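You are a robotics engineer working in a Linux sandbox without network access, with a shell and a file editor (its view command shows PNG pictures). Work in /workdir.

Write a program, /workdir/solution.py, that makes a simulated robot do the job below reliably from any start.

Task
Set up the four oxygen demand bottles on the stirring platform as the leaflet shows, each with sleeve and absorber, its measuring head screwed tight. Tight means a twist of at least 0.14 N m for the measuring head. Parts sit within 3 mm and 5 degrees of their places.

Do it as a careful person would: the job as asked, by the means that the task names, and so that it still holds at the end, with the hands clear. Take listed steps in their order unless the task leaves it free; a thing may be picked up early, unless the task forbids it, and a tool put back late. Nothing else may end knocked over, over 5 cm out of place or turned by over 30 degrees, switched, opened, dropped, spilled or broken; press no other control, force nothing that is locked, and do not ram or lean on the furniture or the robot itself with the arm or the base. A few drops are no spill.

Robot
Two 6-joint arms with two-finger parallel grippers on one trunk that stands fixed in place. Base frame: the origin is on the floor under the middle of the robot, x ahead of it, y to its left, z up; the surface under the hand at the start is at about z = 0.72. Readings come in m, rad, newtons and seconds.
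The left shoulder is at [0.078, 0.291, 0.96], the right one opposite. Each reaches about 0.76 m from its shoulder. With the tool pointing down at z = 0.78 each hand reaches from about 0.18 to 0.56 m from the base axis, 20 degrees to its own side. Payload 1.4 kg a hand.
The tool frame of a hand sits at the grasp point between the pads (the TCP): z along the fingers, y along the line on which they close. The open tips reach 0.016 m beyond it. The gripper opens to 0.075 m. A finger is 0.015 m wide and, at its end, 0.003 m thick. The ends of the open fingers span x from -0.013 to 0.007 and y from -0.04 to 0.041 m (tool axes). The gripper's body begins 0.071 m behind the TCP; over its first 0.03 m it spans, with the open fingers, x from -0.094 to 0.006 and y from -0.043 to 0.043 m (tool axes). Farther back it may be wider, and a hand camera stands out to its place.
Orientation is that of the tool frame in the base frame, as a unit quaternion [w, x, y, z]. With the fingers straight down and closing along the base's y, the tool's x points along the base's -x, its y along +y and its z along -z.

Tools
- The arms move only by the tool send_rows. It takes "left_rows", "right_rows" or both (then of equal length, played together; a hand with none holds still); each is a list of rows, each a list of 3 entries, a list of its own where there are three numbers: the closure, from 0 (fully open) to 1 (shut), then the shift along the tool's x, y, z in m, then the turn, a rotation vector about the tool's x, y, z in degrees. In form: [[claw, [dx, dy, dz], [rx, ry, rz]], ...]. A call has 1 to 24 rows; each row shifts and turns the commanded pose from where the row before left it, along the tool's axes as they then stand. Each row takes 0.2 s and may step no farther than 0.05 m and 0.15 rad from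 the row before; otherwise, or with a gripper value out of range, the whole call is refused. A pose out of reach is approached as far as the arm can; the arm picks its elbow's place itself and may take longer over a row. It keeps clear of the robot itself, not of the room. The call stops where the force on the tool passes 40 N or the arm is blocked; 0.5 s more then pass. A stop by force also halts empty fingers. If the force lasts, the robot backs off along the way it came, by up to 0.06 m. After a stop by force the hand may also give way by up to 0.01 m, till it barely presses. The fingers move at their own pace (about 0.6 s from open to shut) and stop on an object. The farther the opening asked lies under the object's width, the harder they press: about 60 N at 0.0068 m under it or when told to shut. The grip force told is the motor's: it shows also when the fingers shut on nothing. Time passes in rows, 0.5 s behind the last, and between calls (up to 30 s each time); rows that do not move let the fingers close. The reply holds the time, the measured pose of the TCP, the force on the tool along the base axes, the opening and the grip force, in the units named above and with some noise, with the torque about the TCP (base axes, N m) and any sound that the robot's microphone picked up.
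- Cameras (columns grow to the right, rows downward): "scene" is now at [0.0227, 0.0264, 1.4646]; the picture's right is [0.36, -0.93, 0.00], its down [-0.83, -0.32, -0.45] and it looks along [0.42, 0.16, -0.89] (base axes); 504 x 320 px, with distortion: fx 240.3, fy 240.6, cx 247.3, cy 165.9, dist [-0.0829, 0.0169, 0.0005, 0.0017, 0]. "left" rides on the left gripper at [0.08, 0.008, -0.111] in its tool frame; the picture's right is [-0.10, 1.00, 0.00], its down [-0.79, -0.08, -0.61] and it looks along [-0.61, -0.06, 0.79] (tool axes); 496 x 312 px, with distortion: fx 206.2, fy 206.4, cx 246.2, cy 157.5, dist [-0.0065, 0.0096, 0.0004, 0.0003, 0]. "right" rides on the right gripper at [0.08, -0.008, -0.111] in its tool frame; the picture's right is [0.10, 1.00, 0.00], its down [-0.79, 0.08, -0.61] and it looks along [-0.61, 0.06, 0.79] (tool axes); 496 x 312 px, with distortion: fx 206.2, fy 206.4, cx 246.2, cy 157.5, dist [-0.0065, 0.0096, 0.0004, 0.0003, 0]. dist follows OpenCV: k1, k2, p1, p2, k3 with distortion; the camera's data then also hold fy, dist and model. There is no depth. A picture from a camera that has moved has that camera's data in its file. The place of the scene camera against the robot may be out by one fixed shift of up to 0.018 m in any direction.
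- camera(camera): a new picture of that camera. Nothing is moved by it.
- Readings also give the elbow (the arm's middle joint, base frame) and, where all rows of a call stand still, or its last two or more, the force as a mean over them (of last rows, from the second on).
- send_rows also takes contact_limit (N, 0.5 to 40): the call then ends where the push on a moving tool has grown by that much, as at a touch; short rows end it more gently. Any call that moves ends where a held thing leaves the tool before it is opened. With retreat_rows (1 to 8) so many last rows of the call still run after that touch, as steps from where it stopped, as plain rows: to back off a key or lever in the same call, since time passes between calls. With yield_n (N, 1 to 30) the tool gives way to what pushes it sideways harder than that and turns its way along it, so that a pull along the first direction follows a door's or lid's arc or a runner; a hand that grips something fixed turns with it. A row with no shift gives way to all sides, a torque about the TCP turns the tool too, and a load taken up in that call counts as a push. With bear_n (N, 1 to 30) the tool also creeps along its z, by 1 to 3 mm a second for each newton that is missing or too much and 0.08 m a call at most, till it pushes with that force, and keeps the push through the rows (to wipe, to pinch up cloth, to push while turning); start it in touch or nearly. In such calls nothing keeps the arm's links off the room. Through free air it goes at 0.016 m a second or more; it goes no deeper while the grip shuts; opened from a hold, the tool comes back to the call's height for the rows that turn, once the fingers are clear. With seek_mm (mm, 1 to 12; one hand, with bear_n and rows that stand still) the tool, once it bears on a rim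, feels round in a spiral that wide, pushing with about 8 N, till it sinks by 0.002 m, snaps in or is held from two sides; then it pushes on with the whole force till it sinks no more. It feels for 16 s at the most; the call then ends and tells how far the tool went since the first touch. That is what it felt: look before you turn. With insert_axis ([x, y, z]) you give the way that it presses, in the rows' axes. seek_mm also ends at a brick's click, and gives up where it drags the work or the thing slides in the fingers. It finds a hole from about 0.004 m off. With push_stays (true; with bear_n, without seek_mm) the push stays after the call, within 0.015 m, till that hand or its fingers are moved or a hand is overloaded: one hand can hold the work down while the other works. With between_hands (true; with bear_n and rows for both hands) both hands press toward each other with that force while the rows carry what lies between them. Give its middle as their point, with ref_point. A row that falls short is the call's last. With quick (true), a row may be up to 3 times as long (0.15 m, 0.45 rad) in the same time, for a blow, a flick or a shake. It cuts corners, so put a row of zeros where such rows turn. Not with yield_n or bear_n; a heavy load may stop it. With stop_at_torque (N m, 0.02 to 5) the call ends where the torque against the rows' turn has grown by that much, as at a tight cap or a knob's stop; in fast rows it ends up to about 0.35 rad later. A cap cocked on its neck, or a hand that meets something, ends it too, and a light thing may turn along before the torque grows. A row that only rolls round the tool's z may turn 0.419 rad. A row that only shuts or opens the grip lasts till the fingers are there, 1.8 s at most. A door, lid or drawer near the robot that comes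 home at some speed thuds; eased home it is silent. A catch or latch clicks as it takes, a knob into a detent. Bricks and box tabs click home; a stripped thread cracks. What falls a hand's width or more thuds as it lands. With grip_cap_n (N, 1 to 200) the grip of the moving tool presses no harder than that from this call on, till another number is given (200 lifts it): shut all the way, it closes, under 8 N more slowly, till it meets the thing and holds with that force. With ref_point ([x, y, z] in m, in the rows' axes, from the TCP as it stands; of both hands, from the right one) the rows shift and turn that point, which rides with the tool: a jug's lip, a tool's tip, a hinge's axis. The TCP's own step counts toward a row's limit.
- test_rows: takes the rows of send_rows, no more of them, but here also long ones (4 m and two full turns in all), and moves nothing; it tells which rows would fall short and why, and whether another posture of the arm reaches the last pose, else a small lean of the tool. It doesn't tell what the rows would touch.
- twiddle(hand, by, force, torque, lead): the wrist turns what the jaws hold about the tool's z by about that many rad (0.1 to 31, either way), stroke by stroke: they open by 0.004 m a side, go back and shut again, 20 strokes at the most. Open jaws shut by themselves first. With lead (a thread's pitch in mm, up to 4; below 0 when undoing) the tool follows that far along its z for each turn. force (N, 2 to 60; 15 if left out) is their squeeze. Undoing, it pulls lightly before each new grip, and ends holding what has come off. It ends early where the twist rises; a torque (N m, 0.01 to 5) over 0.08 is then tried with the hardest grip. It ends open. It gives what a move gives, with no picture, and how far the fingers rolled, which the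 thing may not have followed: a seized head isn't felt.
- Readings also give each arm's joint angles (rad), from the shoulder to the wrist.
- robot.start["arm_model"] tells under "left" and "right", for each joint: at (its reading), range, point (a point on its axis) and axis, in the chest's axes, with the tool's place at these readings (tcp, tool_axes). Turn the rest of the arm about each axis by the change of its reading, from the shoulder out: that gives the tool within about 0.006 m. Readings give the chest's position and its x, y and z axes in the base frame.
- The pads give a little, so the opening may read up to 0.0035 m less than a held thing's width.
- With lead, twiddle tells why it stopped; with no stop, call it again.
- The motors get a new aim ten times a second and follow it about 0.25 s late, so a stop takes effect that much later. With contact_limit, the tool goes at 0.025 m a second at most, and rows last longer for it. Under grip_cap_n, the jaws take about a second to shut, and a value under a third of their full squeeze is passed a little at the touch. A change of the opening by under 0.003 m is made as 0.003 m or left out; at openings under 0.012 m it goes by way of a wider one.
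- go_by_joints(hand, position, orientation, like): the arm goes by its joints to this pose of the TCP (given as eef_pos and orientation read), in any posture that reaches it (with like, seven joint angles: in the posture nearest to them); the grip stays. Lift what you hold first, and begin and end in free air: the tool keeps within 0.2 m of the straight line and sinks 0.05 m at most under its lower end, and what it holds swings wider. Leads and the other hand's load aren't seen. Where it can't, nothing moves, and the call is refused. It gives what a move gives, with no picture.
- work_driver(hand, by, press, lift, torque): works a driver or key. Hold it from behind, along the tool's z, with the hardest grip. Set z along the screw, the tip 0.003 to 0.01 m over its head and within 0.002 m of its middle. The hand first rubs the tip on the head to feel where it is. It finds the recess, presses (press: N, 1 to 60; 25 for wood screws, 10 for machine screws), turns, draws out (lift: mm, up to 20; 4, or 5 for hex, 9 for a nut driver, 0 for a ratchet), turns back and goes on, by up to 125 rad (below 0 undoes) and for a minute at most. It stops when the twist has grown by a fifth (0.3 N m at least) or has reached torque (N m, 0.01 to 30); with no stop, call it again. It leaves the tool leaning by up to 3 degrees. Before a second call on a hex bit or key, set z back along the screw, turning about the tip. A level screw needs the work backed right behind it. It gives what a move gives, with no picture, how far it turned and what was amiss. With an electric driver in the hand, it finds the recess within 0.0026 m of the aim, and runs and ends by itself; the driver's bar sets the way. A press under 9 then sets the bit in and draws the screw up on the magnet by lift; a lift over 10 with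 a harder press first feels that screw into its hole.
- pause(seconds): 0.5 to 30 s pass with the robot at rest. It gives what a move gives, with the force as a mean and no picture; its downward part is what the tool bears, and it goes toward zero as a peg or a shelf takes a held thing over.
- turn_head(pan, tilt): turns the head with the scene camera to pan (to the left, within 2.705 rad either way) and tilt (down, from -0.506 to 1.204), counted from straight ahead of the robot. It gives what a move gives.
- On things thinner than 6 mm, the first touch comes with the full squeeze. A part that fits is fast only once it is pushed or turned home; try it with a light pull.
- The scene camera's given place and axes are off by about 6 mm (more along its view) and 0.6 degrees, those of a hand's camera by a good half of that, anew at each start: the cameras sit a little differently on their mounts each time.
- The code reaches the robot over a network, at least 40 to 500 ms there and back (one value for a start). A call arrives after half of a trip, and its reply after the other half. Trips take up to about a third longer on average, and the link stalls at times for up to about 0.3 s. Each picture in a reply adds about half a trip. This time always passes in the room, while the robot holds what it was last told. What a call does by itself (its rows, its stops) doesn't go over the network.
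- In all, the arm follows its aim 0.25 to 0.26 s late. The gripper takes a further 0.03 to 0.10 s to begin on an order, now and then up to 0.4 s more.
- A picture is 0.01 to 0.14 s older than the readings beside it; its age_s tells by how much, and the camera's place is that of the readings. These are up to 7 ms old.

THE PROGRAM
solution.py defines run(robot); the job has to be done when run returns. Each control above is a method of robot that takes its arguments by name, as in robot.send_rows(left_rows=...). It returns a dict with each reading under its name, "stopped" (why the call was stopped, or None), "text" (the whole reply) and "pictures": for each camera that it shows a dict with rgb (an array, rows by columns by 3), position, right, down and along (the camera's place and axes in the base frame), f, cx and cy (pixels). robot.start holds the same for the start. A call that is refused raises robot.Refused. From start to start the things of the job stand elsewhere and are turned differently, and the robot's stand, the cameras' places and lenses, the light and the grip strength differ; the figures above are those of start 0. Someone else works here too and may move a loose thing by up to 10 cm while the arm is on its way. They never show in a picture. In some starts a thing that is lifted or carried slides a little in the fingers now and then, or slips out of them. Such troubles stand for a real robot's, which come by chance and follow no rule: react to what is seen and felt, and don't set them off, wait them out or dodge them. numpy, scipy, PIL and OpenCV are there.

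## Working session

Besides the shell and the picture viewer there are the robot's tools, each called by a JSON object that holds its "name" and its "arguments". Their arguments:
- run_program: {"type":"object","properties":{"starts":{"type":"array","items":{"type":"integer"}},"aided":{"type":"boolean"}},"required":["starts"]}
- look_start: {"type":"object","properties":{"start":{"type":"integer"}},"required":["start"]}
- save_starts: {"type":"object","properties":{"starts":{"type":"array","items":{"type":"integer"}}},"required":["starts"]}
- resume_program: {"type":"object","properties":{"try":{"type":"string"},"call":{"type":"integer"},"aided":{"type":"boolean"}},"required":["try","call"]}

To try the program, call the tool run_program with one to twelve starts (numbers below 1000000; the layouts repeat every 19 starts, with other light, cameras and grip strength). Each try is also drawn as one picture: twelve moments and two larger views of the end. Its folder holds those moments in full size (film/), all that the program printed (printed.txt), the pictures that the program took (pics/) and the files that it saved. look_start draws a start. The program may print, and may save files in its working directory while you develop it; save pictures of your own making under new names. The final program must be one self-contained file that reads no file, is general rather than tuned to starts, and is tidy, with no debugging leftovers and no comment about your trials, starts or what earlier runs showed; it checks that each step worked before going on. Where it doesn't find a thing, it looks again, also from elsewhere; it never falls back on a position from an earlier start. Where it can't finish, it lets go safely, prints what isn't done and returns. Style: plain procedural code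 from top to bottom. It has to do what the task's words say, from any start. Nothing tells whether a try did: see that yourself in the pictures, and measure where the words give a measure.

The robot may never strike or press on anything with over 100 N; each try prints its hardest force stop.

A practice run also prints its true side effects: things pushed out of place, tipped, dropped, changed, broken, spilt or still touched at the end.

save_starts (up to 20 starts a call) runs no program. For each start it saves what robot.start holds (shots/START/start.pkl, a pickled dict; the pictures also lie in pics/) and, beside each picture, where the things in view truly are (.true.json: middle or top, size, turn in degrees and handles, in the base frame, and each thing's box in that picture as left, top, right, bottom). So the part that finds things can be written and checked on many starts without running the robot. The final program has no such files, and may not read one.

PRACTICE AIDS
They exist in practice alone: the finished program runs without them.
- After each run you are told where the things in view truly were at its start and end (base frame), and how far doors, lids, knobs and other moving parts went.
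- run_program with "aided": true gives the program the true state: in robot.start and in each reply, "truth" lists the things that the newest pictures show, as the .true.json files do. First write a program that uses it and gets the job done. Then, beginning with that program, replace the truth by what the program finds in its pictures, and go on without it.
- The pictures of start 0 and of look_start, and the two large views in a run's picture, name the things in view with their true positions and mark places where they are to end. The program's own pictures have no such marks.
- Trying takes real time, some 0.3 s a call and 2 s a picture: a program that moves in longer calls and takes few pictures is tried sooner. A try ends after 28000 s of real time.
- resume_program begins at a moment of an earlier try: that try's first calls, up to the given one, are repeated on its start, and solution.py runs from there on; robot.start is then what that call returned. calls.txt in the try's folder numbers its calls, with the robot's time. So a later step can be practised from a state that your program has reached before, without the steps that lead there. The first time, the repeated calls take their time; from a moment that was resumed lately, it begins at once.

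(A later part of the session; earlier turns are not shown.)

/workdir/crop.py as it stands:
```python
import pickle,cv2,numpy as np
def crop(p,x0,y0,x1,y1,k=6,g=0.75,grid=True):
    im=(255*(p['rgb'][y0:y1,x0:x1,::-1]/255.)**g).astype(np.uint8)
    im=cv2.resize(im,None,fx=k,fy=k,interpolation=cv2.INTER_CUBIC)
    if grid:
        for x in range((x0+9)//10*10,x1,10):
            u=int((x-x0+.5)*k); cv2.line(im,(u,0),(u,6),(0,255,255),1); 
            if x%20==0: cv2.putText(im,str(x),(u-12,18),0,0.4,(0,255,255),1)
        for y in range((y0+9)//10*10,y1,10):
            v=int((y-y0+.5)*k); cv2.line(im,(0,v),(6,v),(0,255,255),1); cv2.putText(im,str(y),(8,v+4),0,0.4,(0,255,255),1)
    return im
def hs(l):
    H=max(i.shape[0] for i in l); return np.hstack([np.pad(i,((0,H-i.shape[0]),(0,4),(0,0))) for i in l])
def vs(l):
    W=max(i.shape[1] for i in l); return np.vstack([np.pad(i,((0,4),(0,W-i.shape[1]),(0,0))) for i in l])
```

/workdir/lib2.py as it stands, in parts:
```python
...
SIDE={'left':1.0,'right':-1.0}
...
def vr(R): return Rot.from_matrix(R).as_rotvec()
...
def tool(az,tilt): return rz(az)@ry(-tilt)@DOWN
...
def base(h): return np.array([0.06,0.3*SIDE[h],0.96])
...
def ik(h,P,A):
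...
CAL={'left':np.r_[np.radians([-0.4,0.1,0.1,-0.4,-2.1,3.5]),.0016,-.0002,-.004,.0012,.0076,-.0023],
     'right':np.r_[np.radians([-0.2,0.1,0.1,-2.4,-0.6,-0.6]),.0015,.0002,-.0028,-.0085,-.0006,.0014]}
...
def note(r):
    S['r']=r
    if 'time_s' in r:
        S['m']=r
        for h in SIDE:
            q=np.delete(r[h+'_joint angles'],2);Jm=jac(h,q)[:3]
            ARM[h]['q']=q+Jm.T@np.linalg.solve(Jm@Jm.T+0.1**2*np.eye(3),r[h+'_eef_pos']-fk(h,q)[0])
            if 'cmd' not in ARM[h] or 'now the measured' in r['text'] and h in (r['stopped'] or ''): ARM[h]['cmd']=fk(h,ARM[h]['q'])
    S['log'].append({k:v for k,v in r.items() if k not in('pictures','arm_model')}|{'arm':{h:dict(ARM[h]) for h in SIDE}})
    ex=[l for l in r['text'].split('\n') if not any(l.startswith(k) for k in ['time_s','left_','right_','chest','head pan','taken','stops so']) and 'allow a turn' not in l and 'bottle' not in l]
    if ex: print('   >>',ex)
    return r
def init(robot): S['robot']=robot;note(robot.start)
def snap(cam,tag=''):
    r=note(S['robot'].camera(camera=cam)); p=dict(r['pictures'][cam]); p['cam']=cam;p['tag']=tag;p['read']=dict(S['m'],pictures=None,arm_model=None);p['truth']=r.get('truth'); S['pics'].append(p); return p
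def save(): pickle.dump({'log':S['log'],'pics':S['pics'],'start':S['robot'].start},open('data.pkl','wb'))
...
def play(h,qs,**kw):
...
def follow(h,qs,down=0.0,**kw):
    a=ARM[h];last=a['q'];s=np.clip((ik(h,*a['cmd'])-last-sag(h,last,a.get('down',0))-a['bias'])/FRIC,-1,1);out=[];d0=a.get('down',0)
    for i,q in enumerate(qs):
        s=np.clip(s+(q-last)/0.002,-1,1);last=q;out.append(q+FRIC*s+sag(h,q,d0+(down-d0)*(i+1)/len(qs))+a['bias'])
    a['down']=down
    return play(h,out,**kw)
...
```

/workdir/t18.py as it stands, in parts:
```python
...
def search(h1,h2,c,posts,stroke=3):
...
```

View /workdir/v/a.png

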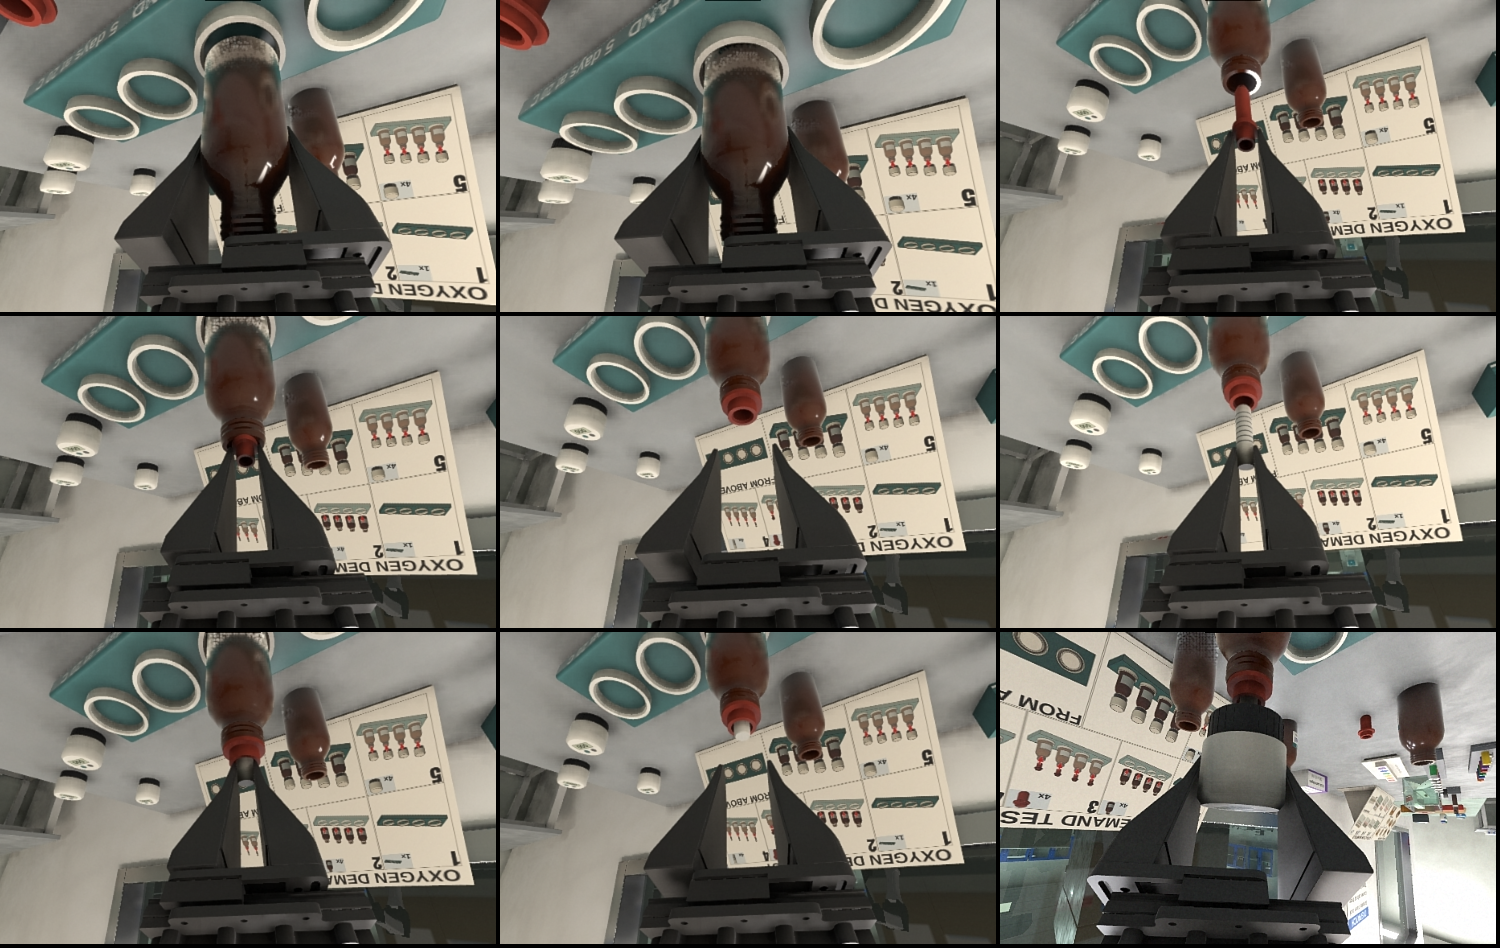

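View /workdir/v/b.png

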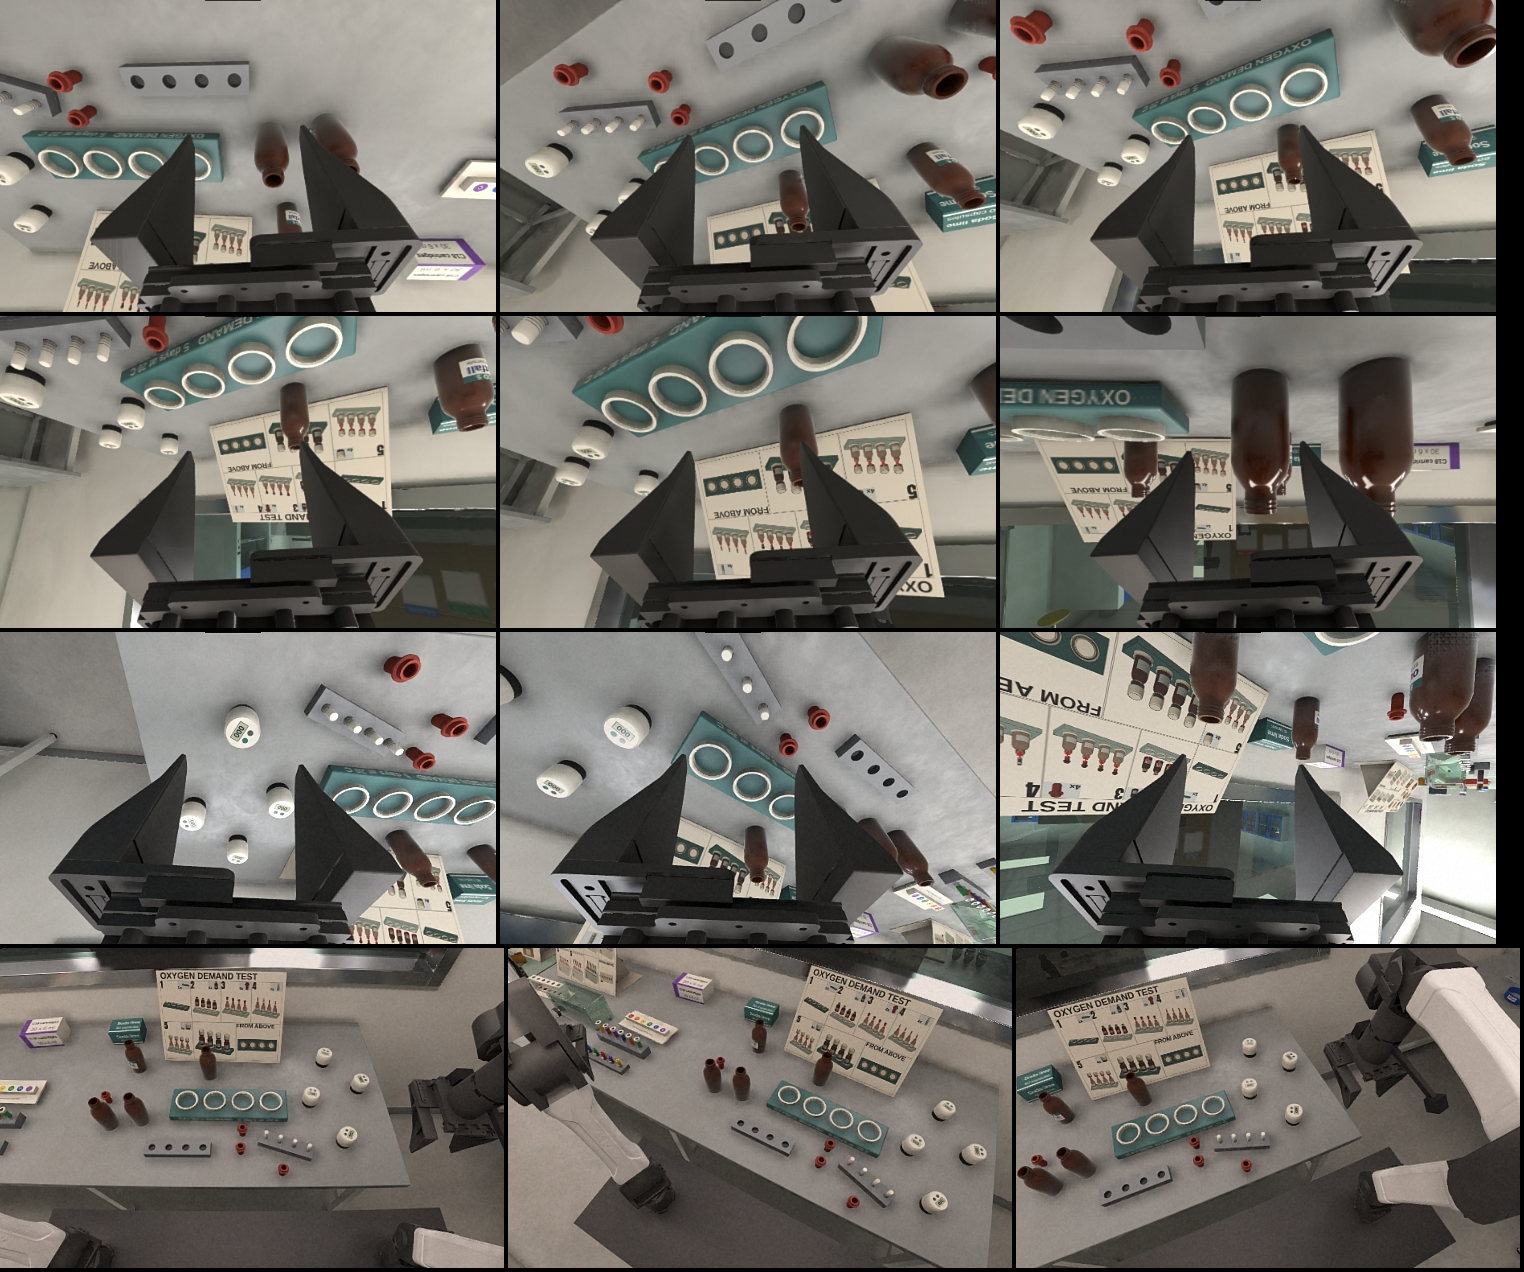

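```bash
cd /workdir && cat > e15.py <<'E'
def run(robot):
    for h in SIDE: CAL[h]=CAL[h]*0
    init(robot)
    def go(h,r,psi,z,tilt,daz=0):
        q=ik(h,base(h)*[1,1,0]+[r*np.cos(psi),r*np.sin(psi),z],tool(psi+daz,tilt));q0=ARM[h]['q'];n=int(abs(q-q0).max()/0.1)+1
        follow(h,[q0+(q-q0)*(i+1)/n for i in range(n)]+[q])
    for h in SIDE: go(h,0.24,SIDE[h]*1.4,1.03,0.15)
    for pan,tilt in [(0.15,1.05),(0.6,1.05)]:
        note(robot.turn_head(pan=pan,tilt=tilt)); snap('scene')
    for h in SIDE:
        s=SIDE[h]
        for r,psi,z,t,d in ([(0.26,0.6,1.02,0.25,0),(0.26,-0.3,1.0,0.25,0),(0.40,-0.7,0.97,0.3,0.7),(0.36,0.1,0.97,0.6,-0.6)] if h=='left' else [(0.26,0.0,1.02,0.25,0),(0.30,0.7,1.0,0.25,0),(0.42,0.9,0.97,0.3,-0.7),(0.36,0.2,0.97,0.6,0.6)]):
            go(h,r,psi,z,t,d);snap(h)
        go(h,0.24,s*1.4,1.03,0.15)
    save()
E
cat lib2.py e15.py | sed 's/if ex: print/if 0: print/' > solution.py
```

```text
(no output)
```

{"name": "run_program", "arguments": {"starts": [190,191,192,194,195,199,208], "aided": true}}

```text
start 190: the program ran to its end; ended at 59 s after 26 calls; force stops 0; side effects: none; picture: runs/019_start190/film.png
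truly, at the start (base frame, m): stirring platform middle [0.564, 0.13, 0.741], turned -86.0 degrees; oxygen demand bottle middle [0.642, 0.442, 0.782], turned 9.0 degrees; rubber sleeve middle [0.463, 0.381, 0.743], turned -30.0 degrees; absorber capsule middle [0.38, 0.062, 0.752], turned -62.0 degrees; oxygen demand bottle middle [0.633, 0.61, 0.782], turned 112.0 degrees; rubber sleeve middle [0.517, 0.396, 0.743], turned -96.0 degrees; absorber capsule middle [0.399, 0.025, 0.752], turned -62.0 degrees; oxygen demand bottle middle [0.502, 0.515, 0.782], turned -10.0 degrees; rubber sleeve middle [0.608, 0.364, 0.743], turned -72.0 degrees; absorber capsule middle [0.419, -0.012, 0.752], turned -62.0 degrees; oxygen demand bottle middle [0.364, 0.433, 0.782], turned 98.0 degrees; rubber sleeve middle [0.486, -0.123, 0.743], turned 152.0 degrees; absorber capsule middle [0.438, -0.049, 0.752], turned -62.0 degrees; measuring head middle [0.31, -0.121, 0.747], turned 170.0 degrees; measuring head middle [0.362, -0.212, 0.747], turned -86.0 degrees; measuring head middle [0.757, -0.218, 0.747], turned 129.0 degrees
truly, at the end (base frame, m): stirring platform middle [0.564, 0.13, 0.741], turned -86.0 degrees; oxygen demand bottle middle [0.642, 0.442, 0.782], turned 9.0 degrees; rubber sleeve middle [0.463, 0.381, 0.743], turned -30.0 degrees; absorber capsule middle [0.38, 0.062, 0.752], turned -62.0 degrees; oxygen demand bottle middle [0.633, 0.61, 0.782], turned 112.0 degrees; rubber sleeve middle [0.517, 0.396, 0.743], turned -96.0 degrees; absorber capsule middle [0.399, 0.025, 0.752], turned -62.0 degrees; oxygen demand bottle middle [0.502, 0.515, 0.782], turned -10.0 degrees; rubber sleeve middle [0.608, 0.364, 0.743], turned -72.0 degrees; absorber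 capsule middle [0.419, -0.012, 0.752], turned -62.0 degrees; oxygen demand bottle middle [0.364, 0.433, 0.782], turned 98.0 degrees; rubber sleeve middle [0.486, -0.123, 0.743], turned 152.0 degrees; absorber capsule middle [0.438, -0.049, 0.752], turned -62.0 degrees; measuring head middle [0.31, -0.121, 0.747], turned 170.0 degrees; measuring head middle [0.362, -0.212, 0.747], turned -86.0 degrees; measuring head middle [0.757, -0.218, 0.747], turned 129.0 degrees

start 191: the program ran to its end; ended at 48 s after 26 calls; force stops 0; side effects: none; picture: runs/019_start191/film.png
truly, at the start (base frame, m): stirring platform middle [0.452, 0.236, 0.741], turned -96.0 degrees; oxygen demand bottle middle [0.588, 0.207, 0.782], turned 88.0 degrees; rubber sleeve middle [0.247, 0.451, 0.743], turned 159.0 degrees; absorber capsule middle [0.324, 0.146, 0.752], turned -90.0 degrees; oxygen demand bottle middle [0.507, 0.679, 0.782], turned 178.0 degrees; rubber sleeve middle [0.332, 0.608, 0.743], turned -163.0 degrees; absorber capsule middle [0.324, 0.104, 0.752], turned -90.0 degrees; oxygen demand bottle middle [0.435, 0.584, 0.782], turned 16.0 degrees; rubber sleeve middle [0.486, 0.512, 0.743], turned 64.0 degrees; absorber capsule middle [0.323, 0.062, 0.752], turned -90.0 degrees; oxygen demand bottle middle [0.577, 0.543, 0.782], turned -159.0 degrees; rubber sleeve middle [0.323, 0.547, 0.743], turned -12.0 degrees; absorber capsule middle [0.323, 0.02, 0.752], turned -90.0 degrees; measuring head middle [0.597, -0.028, 0.747], turned 31.0 degrees; measuring head middle [0.468, -0.037, 0.747], turned -41.0 degrees; measuring head middle [0.489, -0.197, 0.747], turned -15.0 degrees
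truly, at the end (base frame, m): stirring platform middle [0.452, 0.236, 0.741], turned -96.0 degrees; oxygen demand bottle middle [0.588, 0.207, 0.782], turned 88.0 degrees; rubber sleeve middle [0.247, 0.451, 0.743], turned 159.0 degrees; oxygen demand bottle middle [0.507, 0.679, 0.782], turned 178.0 degrees; rubber sleeve middle [0.332, 0.608, 0.743], turned -163.0 degrees; absorber capsule middle [0.324, 0.104, 0.752], turned -90.0 degrees; oxygen demand bottle middle [0.435, 0.584, 0.782], turned 16.0 degrees; rubber sleeve middle [0.486, 0.512, 0.743], turned 64.0 degrees; absorber capsule middle [0.323, 0.062, 0.752], turned -90.0 degrees; oxygen demand bottle middle [0.577, 0.543, 0.782], turned -159.0 degrees; rubber sleeve middle [0.323, 0.547, 0.743], turned -12.0 degrees; absorber capsule middle [0.323, 0.02, 0.752], turned -90.0 degrees; measuring head middle [0.597, -0.028, 0.747], turned 31.0 degrees; measuring head middle [0.468, -0.037, 0.747], turned -41.0 degrees; measuring head middle [0.489, -0.197, 0.747], turned -15.0 degrees; measuring head middle [0.332, -0.102, 0.747], turned -168.0 degrees

start 192: the program ran to its end; ended at 49 s after 26 calls; force stops 0; side effects: none; picture: runs/019_start192/film.png
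truly, at the start (base frame, m): stirring platform middle [0.613, 0.06, 0.741], turned -105.0 degrees; oxygen demand bottle middle [0.356, 0.366, 0.782], turned -92.0 degrees; rubber sleeve middle [0.699, 0.316, 0.743], turned -42.0 degrees; absorber capsule middle [0.459, 0.005, 0.752], turned -120.0 degrees; oxygen demand bottle middle [0.742, 0.401, 0.782], turned 26.0 degrees; rubber sleeve middle [0.567, 0.334, 0.743], turned 141.0 degrees; absorber capsule middle [0.438, -0.031, 0.752], turned -120.0 degrees; oxygen demand bottle middle [0.443, 0.517, 0.782], turned 34.0 degrees; rubber sleeve middle [0.444, 0.403, 0.743], turned 122.0 degrees; absorber capsule middle [0.416, -0.067, 0.752], turned -120.0 degrees; oxygen demand bottle middle [0.779, 0.504, 0.782], turned -79.0 degrees; rubber sleeve middle [0.477, 0.071, 0.743], turned -2.0 degrees; absorber capsule middle [0.395, -0.104, 0.752], turned -120.0 degrees; measuring head middle [0.54, -0.211, 0.747], turned 61.0 degrees; measuring head middle [0.719, -0.226, 0.747], turned -2.0 degrees; measuring head middle [0.418, -0.24, 0.747], turned 163.0 degrees
truly, at the end (base frame, m): stirring platform middle [0.613, 0.06, 0.741], turned -105.0 degrees; oxygen demand bottle middle [0.356, 0.366, 0.782], turned -92.0 degrees; rubber sleeve middle [0.699, 0.316, 0.743], turned -42.0 degrees; absorber capsule middle [0.459, 0.005, 0.752], turned -120.0 degrees; oxygen demand bottle middle [0.742, 0.401, 0.782], turned 26.0 degrees; rubber sleeve middle [0.567, 0.334, 0.743], turned 141.0 degrees; absorber capsule middle [0.438, -0.031, 0.752], turned -120.0 degrees; oxygen demand bottle middle [0.443, 0.517, 0.782], turned 34.0 degrees; rubber sleeve middle [0.444, 0.403, 0.743], turned 122.0 degrees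; absorber capsule middle [0.416, -0.067, 0.752], turned -120.0 degrees; oxygen demand bottle middle [0.779, 0.504, 0.782], turned -79.0 degrees; rubber sleeve middle [0.477, 0.071, 0.743], turned -2.0 degrees; absorber capsule middle [0.395, -0.104, 0.752], turned -120.0 degrees; measuring head middle [0.54, -0.211, 0.747], turned 61.0 degrees; measuring head middle [0.719, -0.226, 0.747], turned -2.0 degrees; measuring head middle [0.418, -0.24, 0.747], turned 163.0 degrees

start 194: the program ran to its end; ended at 52 s after 26 calls; force stops 0; side effects: none; picture: runs/019_start194/film.png
truly, at the start (base frame, m): stirring platform middle [0.402, 0.016, 0.741], turned -93.0 degrees; oxygen demand bottle middle [0.498, 0.282, 0.782], turned 104.0 degrees; rubber sleeve middle [0.36, 0.258, 0.743], turned 88.0 degrees; absorber capsule middle [0.299, -0.019, 0.752], turned -94.0 degrees; oxygen demand bottle middle [0.579, 0.451, 0.782], turned 118.0 degrees; rubber sleeve middle [0.275, 0.105, 0.743], turned 81.0 degrees; absorber capsule middle [0.296, -0.061, 0.752], turned -94.0 degrees; oxygen demand bottle middle [0.247, 0.349, 0.782], turned -10.0 degrees; rubber sleeve middle [0.315, 0.311, 0.743], turned 94.0 degrees; absorber capsule middle [0.293, -0.103, 0.752], turned -94.0 degrees; oxygen demand bottle middle [0.428, 0.463, 0.782], turned -169.0 degrees; rubber sleeve middle [0.206, -0.138, 0.743], turned 103.0 degrees; absorber capsule middle [0.29, -0.145, 0.752], turned -94.0 degrees; measuring head middle [0.472, -0.32, 0.747], turned 107.0 degrees; measuring head middle [0.349, -0.381, 0.747], turned 80.0 degrees; measuring head middle [0.541, -0.217, 0.747], turned 146.0 degrees
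truly, at the end (base frame, m): stirring platform middle [0.402, 0.016, 0.741], turned -93.0 degrees; oxygen demand bottle middle [0.498, 0.282, 0.782], turned 104.0 degrees; rubber sleeve middle [0.36, 0.258, 0.743], turned 88.0 degrees; absorber capsule middle [0.299, -0.019, 0.752], turned -94.0 degrees; oxygen demand bottle middle [0.579, 0.451, 0.782], turned 118.0 degrees; rubber sleeve middle [0.275, 0.105, 0.743], turned 81.0 degrees; absorber capsule middle [0.296, -0.061, 0.752], turned -94.0 degrees; oxygen demand bottle middle [0.247, 0.349, 0.782], turned -10.0 degrees; rubber sleeve middle [0.315, 0.311, 0.743], turned 94.0 degrees; absorber capsule middle [0.293, -0.103, 0.752], turned -94.0 degrees; oxygen demand bottle middle [0.428, 0.463, 0.782], turned -169.0 degrees; rubber sleeve middle [0.206, -0.138, 0.743], turned 103.0 degrees; absorber capsule middle [0.29, -0.145, 0.752], turned -94.0 degrees; measuring head middle [0.472, -0.32, 0.747], turned 107.0 degrees; measuring head middle [0.349, -0.381, 0.747], turned 80.0 degrees; measuring head middle [0.541, -0.217, 0.747], turned 146.0 degrees

start 195: the program ran to its end; ended at 55 s after 26 calls; force stops 0; side effects: none; picture: runs/019_start195/film.png
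truly, at the start (base frame, m): stirring platform middle [0.479, 0.191, 0.741], turned -87.0 degrees; oxygen demand bottle middle [0.487, 0.58, 0.782], turned 144.0 degrees; rubber sleeve middle [0.651, 0.465, 0.743], turned 38.0 degrees; absorber capsule middle [0.349, 0.148, 0.752], turned -93.0 degrees; oxygen demand bottle middle [0.676, 0.536, 0.782], turned 180.0 degrees; rubber sleeve middle [0.423, 0.418, 0.743], turned -146.0 degrees; absorber capsule middle [0.347, 0.106, 0.752], turned -93.0 degrees; oxygen demand bottle middle [0.286, 0.634, 0.782], turned 74.0 degrees; rubber sleeve middle [0.295, 0.201, 0.743], turned 4.0 degrees; absorber capsule middle [0.345, 0.065, 0.752], turned -93.0 degrees; oxygen demand bottle middle [0.488, 0.474, 0.782], turned -177.0 degrees; rubber sleeve middle [0.586, 0.33, 0.743], turned -26.0 degrees; absorber capsule middle [0.343, 0.023, 0.752], turned -93.0 degrees; measuring head middle [0.316, -0.092, 0.747], turned 95.0 degrees; measuring head middle [0.559, -0.067, 0.747], turned -125.0 degrees; measuring head middle [0.46, -0.109, 0.747], turned -142.0 degrees
truly, at the end (base frame, m): stirring platform middle [0.479, 0.191, 0.741], turned -87.0 degrees; oxygen demand bottle middle [0.487, 0.58, 0.782], turned 144.0 degrees; rubber sleeve middle [0.651, 0.465, 0.743], turned 38.0 degrees; absorber capsule middle [0.349, 0.148, 0.752], turned -93.0 degrees; oxygen demand bottle middle [0.676, 0.536, 0.782], turned 180.0 degrees; rubber sleeve middle [0.423, 0.418, 0.743], turned -146.0 degrees; absorber capsule middle [0.347, 0.106, 0.752], turned -93.0 degrees; oxygen demand bottle middle [0.286, 0.634, 0.782], turned 74.0 degrees; rubber sleeve middle [0.295, 0.201, 0.743], turned 4.0 degrees; absorber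 capsule middle [0.345, 0.065, 0.752], turned -93.0 degrees; oxygen demand bottle middle [0.488, 0.474, 0.782], turned -177.0 degrees; rubber sleeve middle [0.586, 0.33, 0.743], turned -26.0 degrees; absorber capsule middle [0.343, 0.023, 0.752], turned -93.0 degrees; measuring head middle [0.316, -0.092, 0.747], turned 95.0 degrees; measuring head middle [0.559, -0.067, 0.747], turned -125.0 degrees; measuring head middle [0.46, -0.109, 0.747], turned -142.0 degrees

start 199: the program ran to its end; ended at 50 s after 26 calls; force stops 0; side effects: none; picture: runs/019_start199/film.png
truly, at the start (base frame, m): stirring platform middle [0.62, 0.016, 0.741], turned -90.0 degrees; oxygen demand bottle middle [0.598, 0.288, 0.782], turned 90.0 degrees; rubber sleeve middle [0.612, 0.511, 0.743], turned 19.0 degrees; absorber capsule middle [0.468, 0.015, 0.752], turned -122.0 degrees; oxygen demand bottle middle [0.739, 0.485, 0.782], turned 141.0 degrees; rubber sleeve middle [0.36, 0.322, 0.743], turned -94.0 degrees; absorber capsule middle [0.446, -0.021, 0.752], turned -122.0 degrees; oxygen demand bottle middle [0.535, 0.438, 0.782], turned 57.0 degrees; rubber sleeve middle [0.491, 0.198, 0.743], turned -114.0 degrees; absorber capsule middle [0.424, -0.056, 0.752], turned -122.0 degrees; oxygen demand bottle middle [0.403, 0.455, 0.782], turned -128.0 degrees; rubber sleeve middle [0.347, 0.105, 0.743], turned -17.0 degrees; absorber capsule middle [0.401, -0.092, 0.752], turned -122.0 degrees; measuring head middle [0.753, -0.347, 0.747], turned -35.0 degrees; measuring head middle [0.396, -0.164, 0.747], turned 170.0 degrees; measuring head middle [0.632, -0.316, 0.747], turned -176.0 degrees
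truly, at the end (base frame, m): stirring platform middle [0.62, 0.016, 0.741], turned -90.0 degrees; oxygen demand bottle middle [0.598, 0.288, 0.782], turned 90.0 degrees; rubber sleeve middle [0.612, 0.511, 0.743], turned 19.0 degrees; absorber capsule middle [0.468, 0.015, 0.752], turned -122.0 degrees; oxygen demand bottle middle [0.739, 0.485, 0.782], turned 141.0 degrees; rubber sleeve middle [0.36, 0.322, 0.743], turned -94.0 degrees; absorber capsule middle [0.446, -0.021, 0.752], turned -122.0 degrees; oxygen demand bottle middle [0.535, 0.438, 0.782], turned 57.0 degrees; rubber sleeve middle [0.491, 0.198, 0.743], turned -114.0 degrees; absorber capsule middle [0.424, -0.056, 0.752], turned -122.0 degrees; oxygen demand bottle middle [0.403, 0.455, 0.782], turned -128.0 degrees; rubber sleeve middle [0.347, 0.105, 0.743], turned -17.0 degrees; absorber capsule middle [0.401, -0.092, 0.752], turned -122.0 degrees; measuring head middle [0.753, -0.347, 0.747], turned -35.0 degrees; measuring head middle [0.396, -0.164, 0.747], turned 170.0 degrees; measuring head middle [0.632, -0.316, 0.747], turned -176.0 degrees

start 208: the program ran to its end; ended at 49 s after 26 calls; force stops 0; side effects: none; picture: runs/019_start208/film.png
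truly, at the start (base frame, m): stirring platform middle [0.488, 0.252, 0.741], turned 125.0 degrees; oxygen demand bottle middle [0.208, 0.467, 0.782], turned -148.0 degrees; rubber sleeve middle [0.238, 0.345, 0.743], turned 73.0 degrees; absorber capsule middle [0.34, 0.024, 0.752], turned -20.0 degrees; oxygen demand bottle middle [0.301, 0.419, 0.782], turned 47.0 degrees; rubber sleeve middle [0.227, 0.282, 0.743], turned 121.0 degrees; absorber capsule middle [0.38, 0.009, 0.752], turned -20.0 degrees; oxygen demand bottle middle [0.278, 0.544, 0.782], turned 70.0 degrees; rubber sleeve middle [0.447, 0.08, 0.743], turned -117.0 degrees; absorber capsule middle [0.419, -0.006, 0.752], turned -20.0 degrees; oxygen demand bottle middle [0.126, 0.521, 0.782], turned 74.0 degrees; rubber sleeve middle [0.194, 0.17, 0.743], turned 106.0 degrees; absorber capsule middle [0.459, -0.02, 0.752], turned -20.0 degrees; measuring head middle [0.524, -0.122, 0.747], turned -95.0 degrees; measuring head middle [0.629, -0.144, 0.747], turned 23.0 degrees; measuring head middle [0.698, 0.003, 0.747], turned 96.0 degrees
truly, at the end (base frame, m): stirring platform middle [0.488, 0.252, 0.741], turned 125.0 degrees; oxygen demand bottle middle [0.208, 0.467, 0.782], turned -148.0 degrees; rubber sleeve middle [0.238, 0.345, 0.743], turned 73.0 degrees; absorber capsule middle [0.34, 0.024, 0.752], turned -20.0 degrees; oxygen demand bottle middle [0.301, 0.419, 0.782], turned 47.0 degrees; rubber sleeve middle [0.227, 0.282, 0.743], turned 121.0 degrees; absorber capsule middle [0.38, 0.009, 0.752], turned -20.0 degrees; oxygen demand bottle middle [0.278, 0.544, 0.782], turned 70.0 degrees; rubber sleeve middle [0.447, 0.08, 0.743], turned -117.0 degrees; absorber capsule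 middle [0.419, -0.006, 0.752], turned -20.0 degrees; oxygen demand bottle middle [0.126, 0.521, 0.782], turned 74.0 degrees; rubber sleeve middle [0.194, 0.17, 0.743], turned 106.0 degrees; absorber capsule middle [0.459, -0.02, 0.752], turned -20.0 degrees; measuring head middle [0.524, -0.122, 0.747], turned -95.0 degrees; measuring head middle [0.629, -0.144, 0.747], turned 23.0 degrees; measuring head middle [0.698, 0.003, 0.747], turned 96.0 degrees
```

```bash
cd /workdir && cat > t21.py <<'E'
from crop import *
import sys
S=[190,191,192,194,195,199,208]
D={s:pickle.load(open(f'runs/019_start{s}/data.pkl','rb'))['pics'] for s in S}
ims=[D[s][0]['rgb'][...,::-1] for s in S]+[D[208][1]['rgb'][...,::-1],D[191][1]['rgb'][...,::-1]]
cv2.imwrite('v/a.png',vs([hs(ims[i:i+3]) for i in range(0,9,3)]))
ims=[p['rgb'][...,::-1] for s in (192,208) for p in D[s][2:]]
cv2.imwrite('v/b.png',vs([hs(ims[i:i+4]) for i in range(0,16,4)]))
E
python3 t21.py
```

```text
(no output)
```

View /workdir/v/a.png

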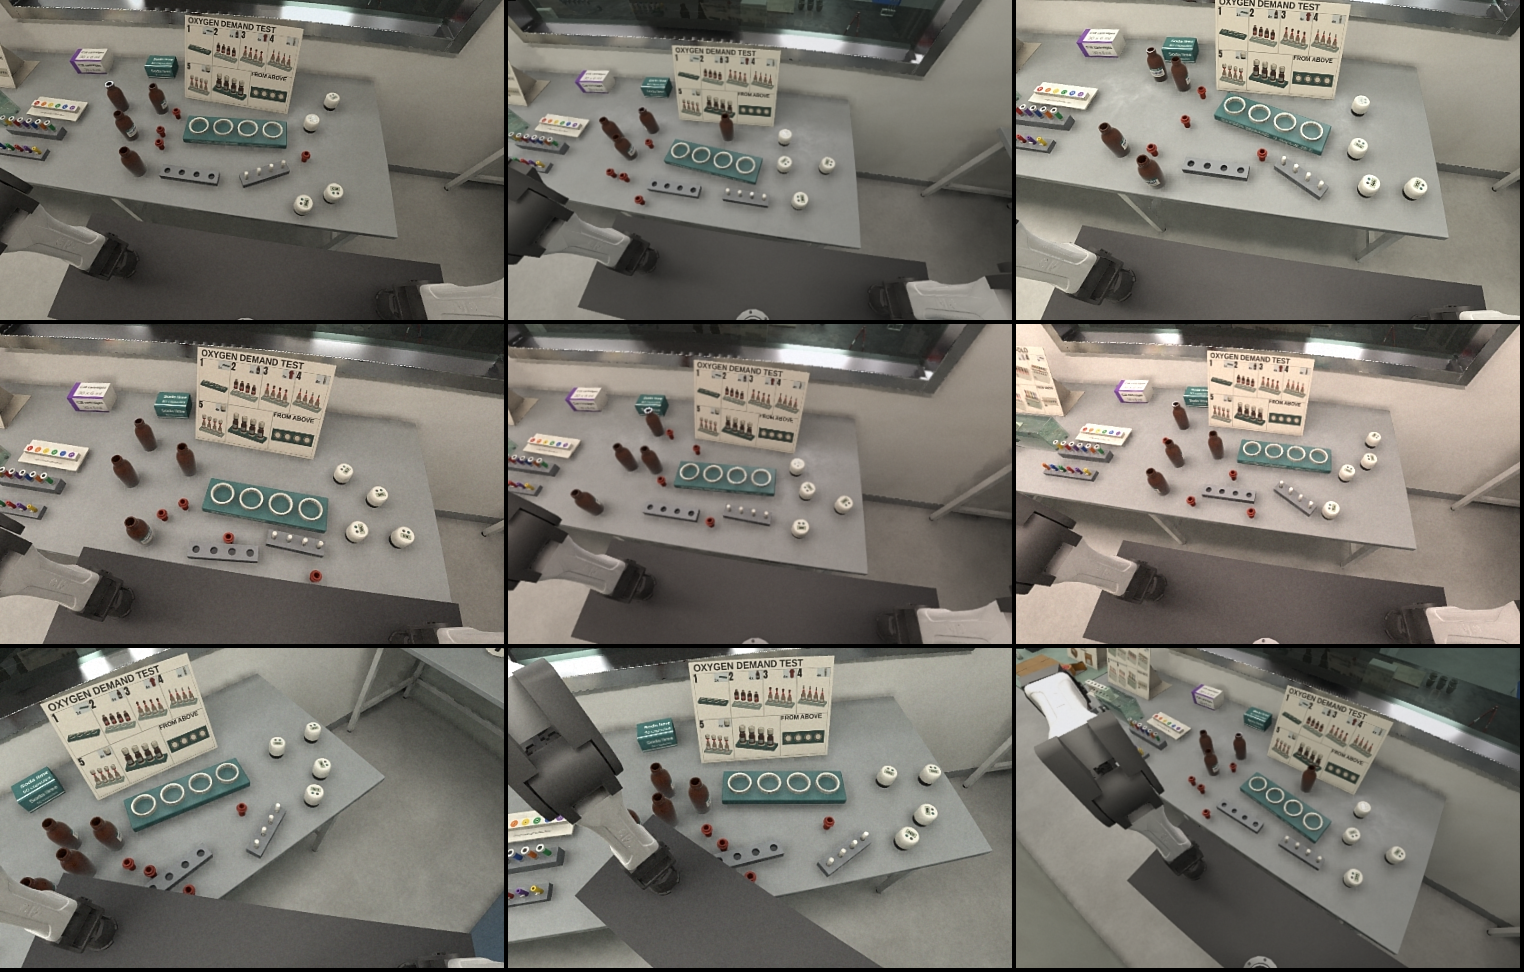

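View /workdir/v/b.png

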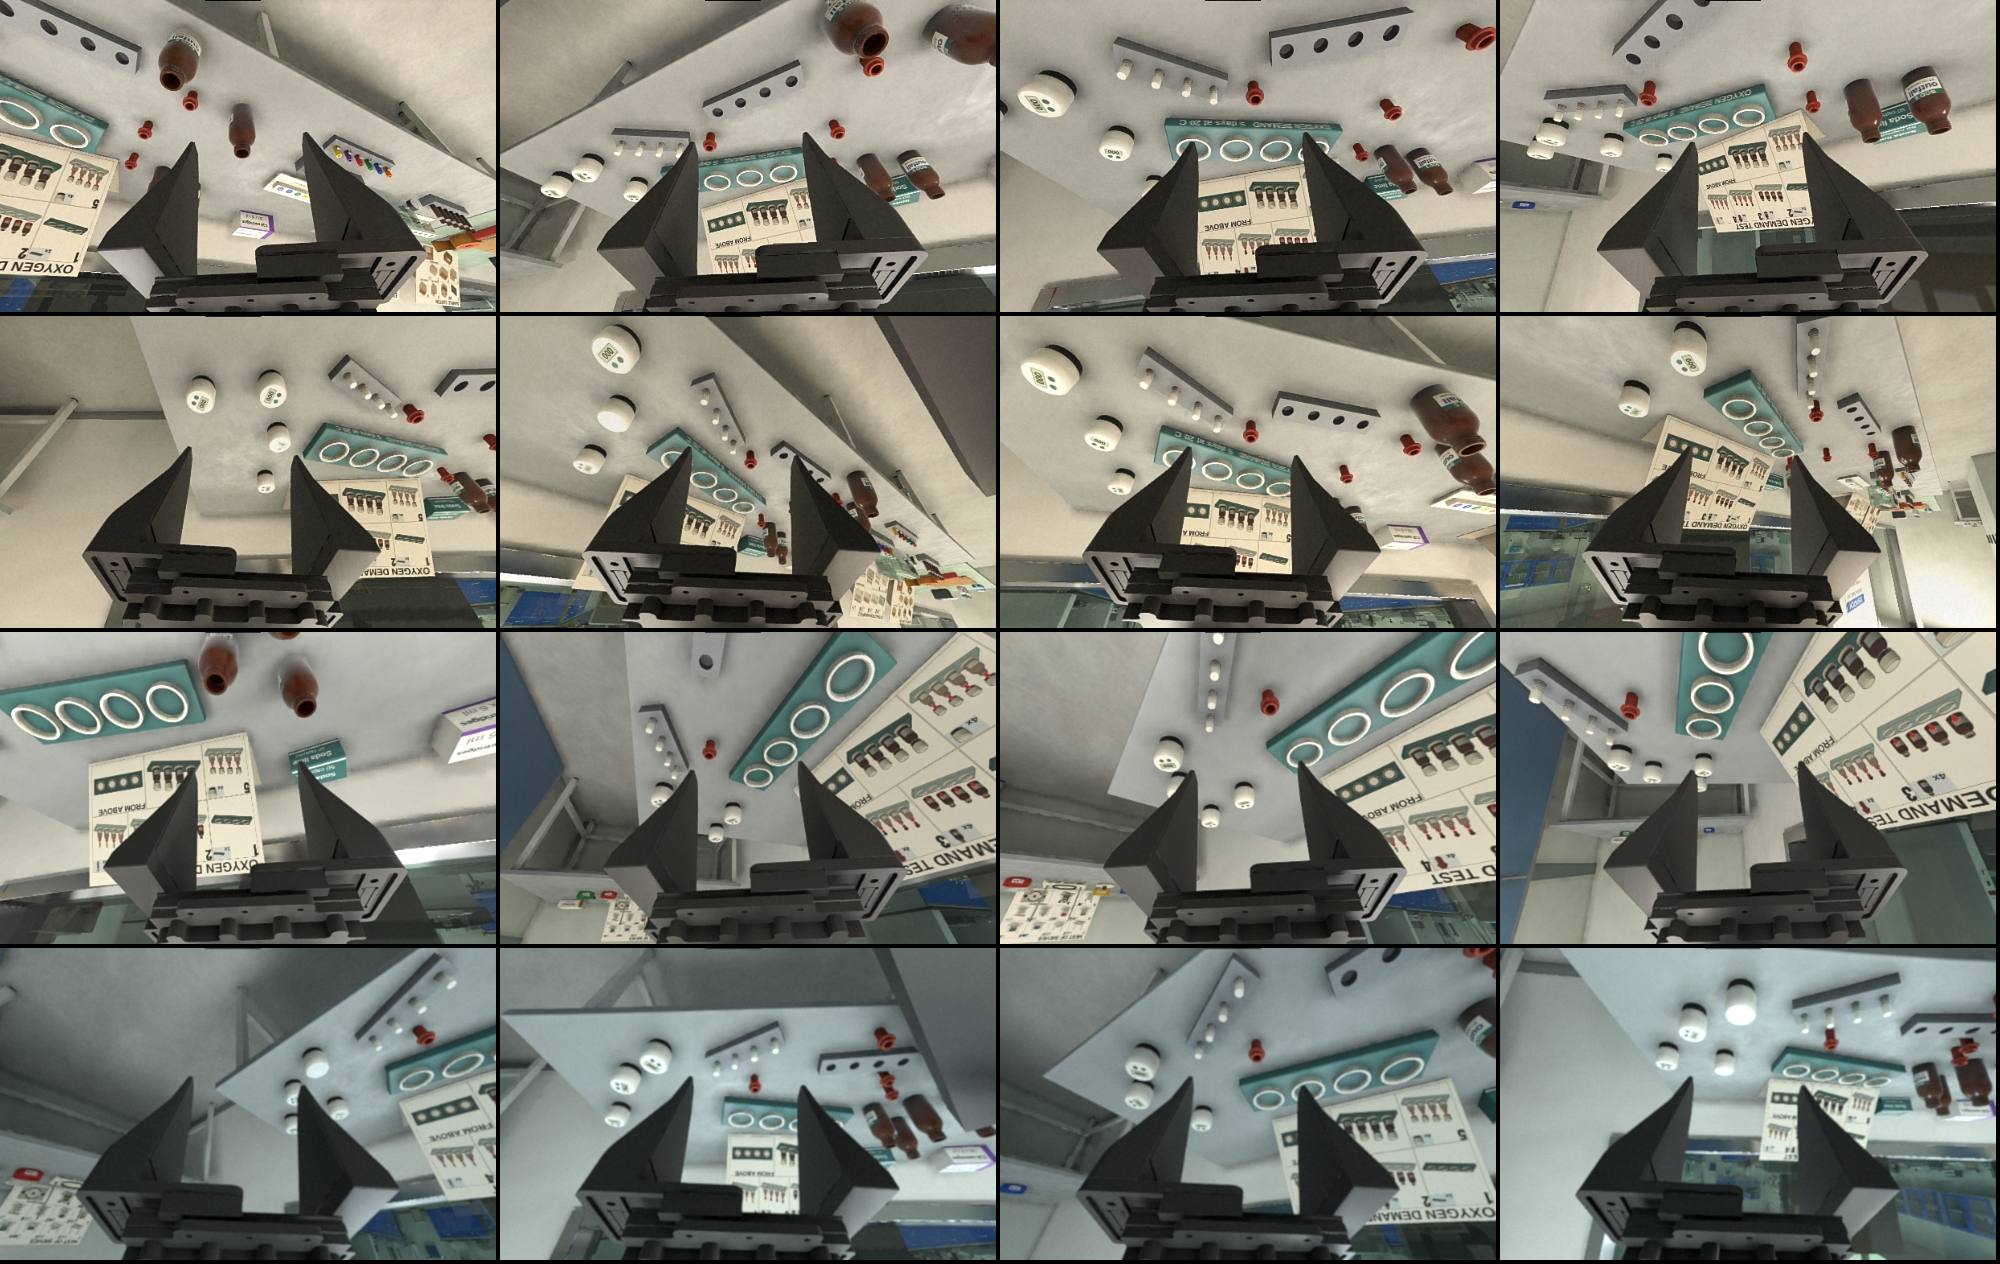

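```bash
cd /workdir && cat > e16.py <<'E'
def run(robot):
    for h in SIDE: CAL[h]=CAL[h]*0
    init(robot)
    def gj(h,P,A):
        q=Rot.from_matrix(A).as_quat();r=note(robot.go_by_joints(hand=h,position=list(P),orientation=[q[3],*q[:3]]));ARM[h]['cmd']=(np.array(P),A)
        print('gj',h,np.degrees(ik(h,*ARM[h]['cmd'])-ARM[h]['q']).round(2),r['time_s'])
    gj('right',[0.1,-0.54,1.03],tool(-1.4,0.15))
    h='left';gj(h,[0.33,0.3,1.0],tool(0,0.2))
    q0=ik(h,*ARM[h]['cmd']);E=[]
    for s in(1,-1,1,-1):
        play(h,[q0+s*0.06*k/4 for k in(1,2,3,4)]);play(h,[q0+s*0.06*k/6 for k in(5,4,3,2,1,0)]);E.append(np.degrees(q0-ARM[h]['q']))
    print(np.round(E,2))
    P0,A0=ARM[h]['cmd'];first=1
    for y in(0.0,0.15,0.3,0.42,0.52):
        out=[]
        for z in(0.74,0.77,0.80,0.84,0.9,1.0):
            A=tool(0,0);P=np.array([0.33,y,z]);rows=[[0,(A0.T@(P-P0)).tolist(),np.degrees(vr(A0.T@A)).tolist()]]+[[0,[0.012,0,0],[0,0,0]]]*23
            r=robot.test_rows(left_rows=rows);t=r['text']
            if first: print(r);first=0
            import re
            m=re.search(r'row[s]? (\d+)[^\n]*',t);out.append((z,round(0.33-0.012*(int(m.group(1))-1),3),m.group(0)[-60:]) if m else (z,None))
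        print(y,out)
    note(robot.turn_head(pan=0,tilt=1.2));snap('scene');gj(h,[0.33,0.3,1.0],tool(1.3,0.0));snap(h);save()
E
cat lib2.py e16.py > solution.py
```

```text
(no output)
```

{"name": "run_program", "arguments": {"starts": [199], "aided": true}}

```text
start 199: the program ran to its end; ended at 22 s after 44 calls; force stops 0; side effects: none; picture: runs/020_start199/film.png
truly, at the start (base frame, m): stirring platform middle [0.62, 0.016, 0.741], turned -90.0 degrees; oxygen demand bottle middle [0.598, 0.288, 0.782], turned 90.0 degrees; rubber sleeve middle [0.612, 0.511, 0.743], turned 19.0 degrees; absorber capsule middle [0.468, 0.015, 0.752], turned -122.0 degrees; oxygen demand bottle middle [0.739, 0.485, 0.782], turned 141.0 degrees; rubber sleeve middle [0.36, 0.322, 0.743], turned -94.0 degrees; absorber capsule middle [0.446, -0.021, 0.752], turned -122.0 degrees; oxygen demand bottle middle [0.535, 0.438, 0.782], turned 57.0 degrees; rubber sleeve middle [0.491, 0.198, 0.743], turned -114.0 degrees; absorber capsule middle [0.424, -0.056, 0.752], turned -122.0 degrees; oxygen demand bottle middle [0.403, 0.455, 0.782], turned -128.0 degrees; rubber sleeve middle [0.347, 0.105, 0.743], turned -17.0 degrees; absorber capsule middle [0.401, -0.092, 0.752], turned -122.0 degrees; measuring head middle [0.753, -0.347, 0.747], turned -35.0 degrees; measuring head middle [0.396, -0.164, 0.747], turned 170.0 degrees; measuring head middle [0.632, -0.316, 0.747], turned -176.0 degrees
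truly, at the end (base frame, m): stirring platform middle [0.62, 0.016, 0.741], turned -90.0 degrees; oxygen demand bottle middle [0.598, 0.288, 0.782], turned 90.0 degrees; oxygen demand bottle middle [0.739, 0.485, 0.782], turned 141.0 degrees; rubber sleeve middle [0.36, 0.322, 0.743], turned -94.0 degrees; oxygen demand bottle middle [0.535, 0.438, 0.782], turned 57.0 degrees; rubber sleeve middle [0.491, 0.198, 0.743], turned -114.0 degrees; oxygen demand bottle middle [0.403, 0.455, 0.782], turned -128.0 degrees; rubber sleeve middle [0.347, 0.105, 0.743], turned -17.0 degrees; absorber capsule middle [0.401, -0.092, 0.752], turned -122.0 degrees; measuring head middle [0.753, -0.347, 0.747], turned -35.0 degrees; measuring head middle [0.396, -0.164, 0.747], turned 170.0 degrees; measuring head middle [0.632, -0.316, 0.747], turned -176.0 degrees; measuring head middle [0.561, -0.226, 0.747], turned 68.0 degrees; sleeve holder middle [0.418, 0.2, 0.731], turned -90.0 degrees; absorber holder middle [0.435, -0.039, 0.731], turned -122.0 degrees
capsule', 'centre': [0.401, -0.092, 0.752], 'size': [0.012, 0.012, 0.05], 'yaw': -122.0, 'tilt': 0, 'foot_top_z': [0.727, 0.777]}, {'name': 'measuring head', 'centre': [0.753, -0.347, 0.747], 'size': [0.052, 0.052, 0.054], 'yaw': -35.0, 'tilt': 0, 'foot_top_z': [0.72, 0.774]}, {'name': 'measuring head', 'centre': [0.396, -0.164, 0.747], 'size': [0.052, 0.052, 0.054], 'yaw': 170.0, 'tilt': 0, 'foot_top_z': [0.72, 0.774]}, {'name': 'measuring head', 'centre': [0.632, -0.316, 0.747], 'size': [0.052, 0.052, 0.054], 'yaw': -176.0, 'tilt': 0, 'foot_top_z': [0.72, 0.774]}], 'pictures': {}}
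0.0 [(0.74, 0.246, 'd 0.0 rad; no clear posture reaches the last pose from here)'), (0.77, 0.162, 'd 0.0 rad; no clear posture reaches the last pose from here)'), (0.8, 0.162, 'd 0.0 rad; no clear posture reaches the last pose from here)'), (0.84, 0.162, 'd 0.0 rad; no clear posture reaches the last pose from here)'), (0.9, 0.078, 'tool turned by [-0.192, 0.192, 0.0] rad about the base axes)'), (1.0, 0.33, 'tool turned by [-0.192, 0.192, 0.0] rad about the base axes)')]
0.15 [(0.74, 0.258, 'd 0.0 rad; no clear posture reaches the last pose from here)'), (0.77, 0.162, 'd 0.0 rad; no clear posture reaches the last pose from here)'), (0.8, 0.162, 'd 0.0 rad; no clear posture reaches the last pose from here)'), (0.84, 0.162, 'd 0.0 rad; no clear posture reaches the last pose from here)'), (0.9, None), (1.0, None)]
0.3 [(0.74, 0.258, 'd 0.0 rad; no clear posture reaches the last pose from here)'), (0.77, 0.198, 'd 0.0 rad; no clear posture reaches the last pose from here)'), (0.8, 0.21, 'd 0.0 rad; no clear posture reaches the last pose from here)'), (0.84, 0.222, 'd 0.0 rad; no clear posture reaches the last pose from here)'), (0.9, 0.21, 'd 0.0 rad; no clear posture reaches the last pose from here)'), (1.0, 0.15, 'd 0.0 rad; no clear posture reaches the last pose from here)')]
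0.42 [(0.74, 0.258, 'd 0.0 rad; no clear posture reaches the last pose from here)'), (0.77, 0.162, 'd 0.0 rad; no clear posture reaches the last pose from here)'), (0.8, 0.162, 'd 0.0 rad; no clear posture reaches the last pose from here)'), (0.84, 0.162, 'd 0.0 rad; no clear posture reaches the last pose from here)'), (0.9, 0.102, 'e tool turned by [-0.524, 0.0, 0.0] rad about the base axes)'), (1.0, 0.078, ' tool turned by [0.192, 0.192, 0.0] rad about the base axes)')]
0.52 [(0.74, None), (0.77, None), (0.8, None), (0.84, None), (0.9, None), (1.0, None)]
gj left [-0.24  0.23 -0.26  0.09  0.11  0.32] 21.8
```

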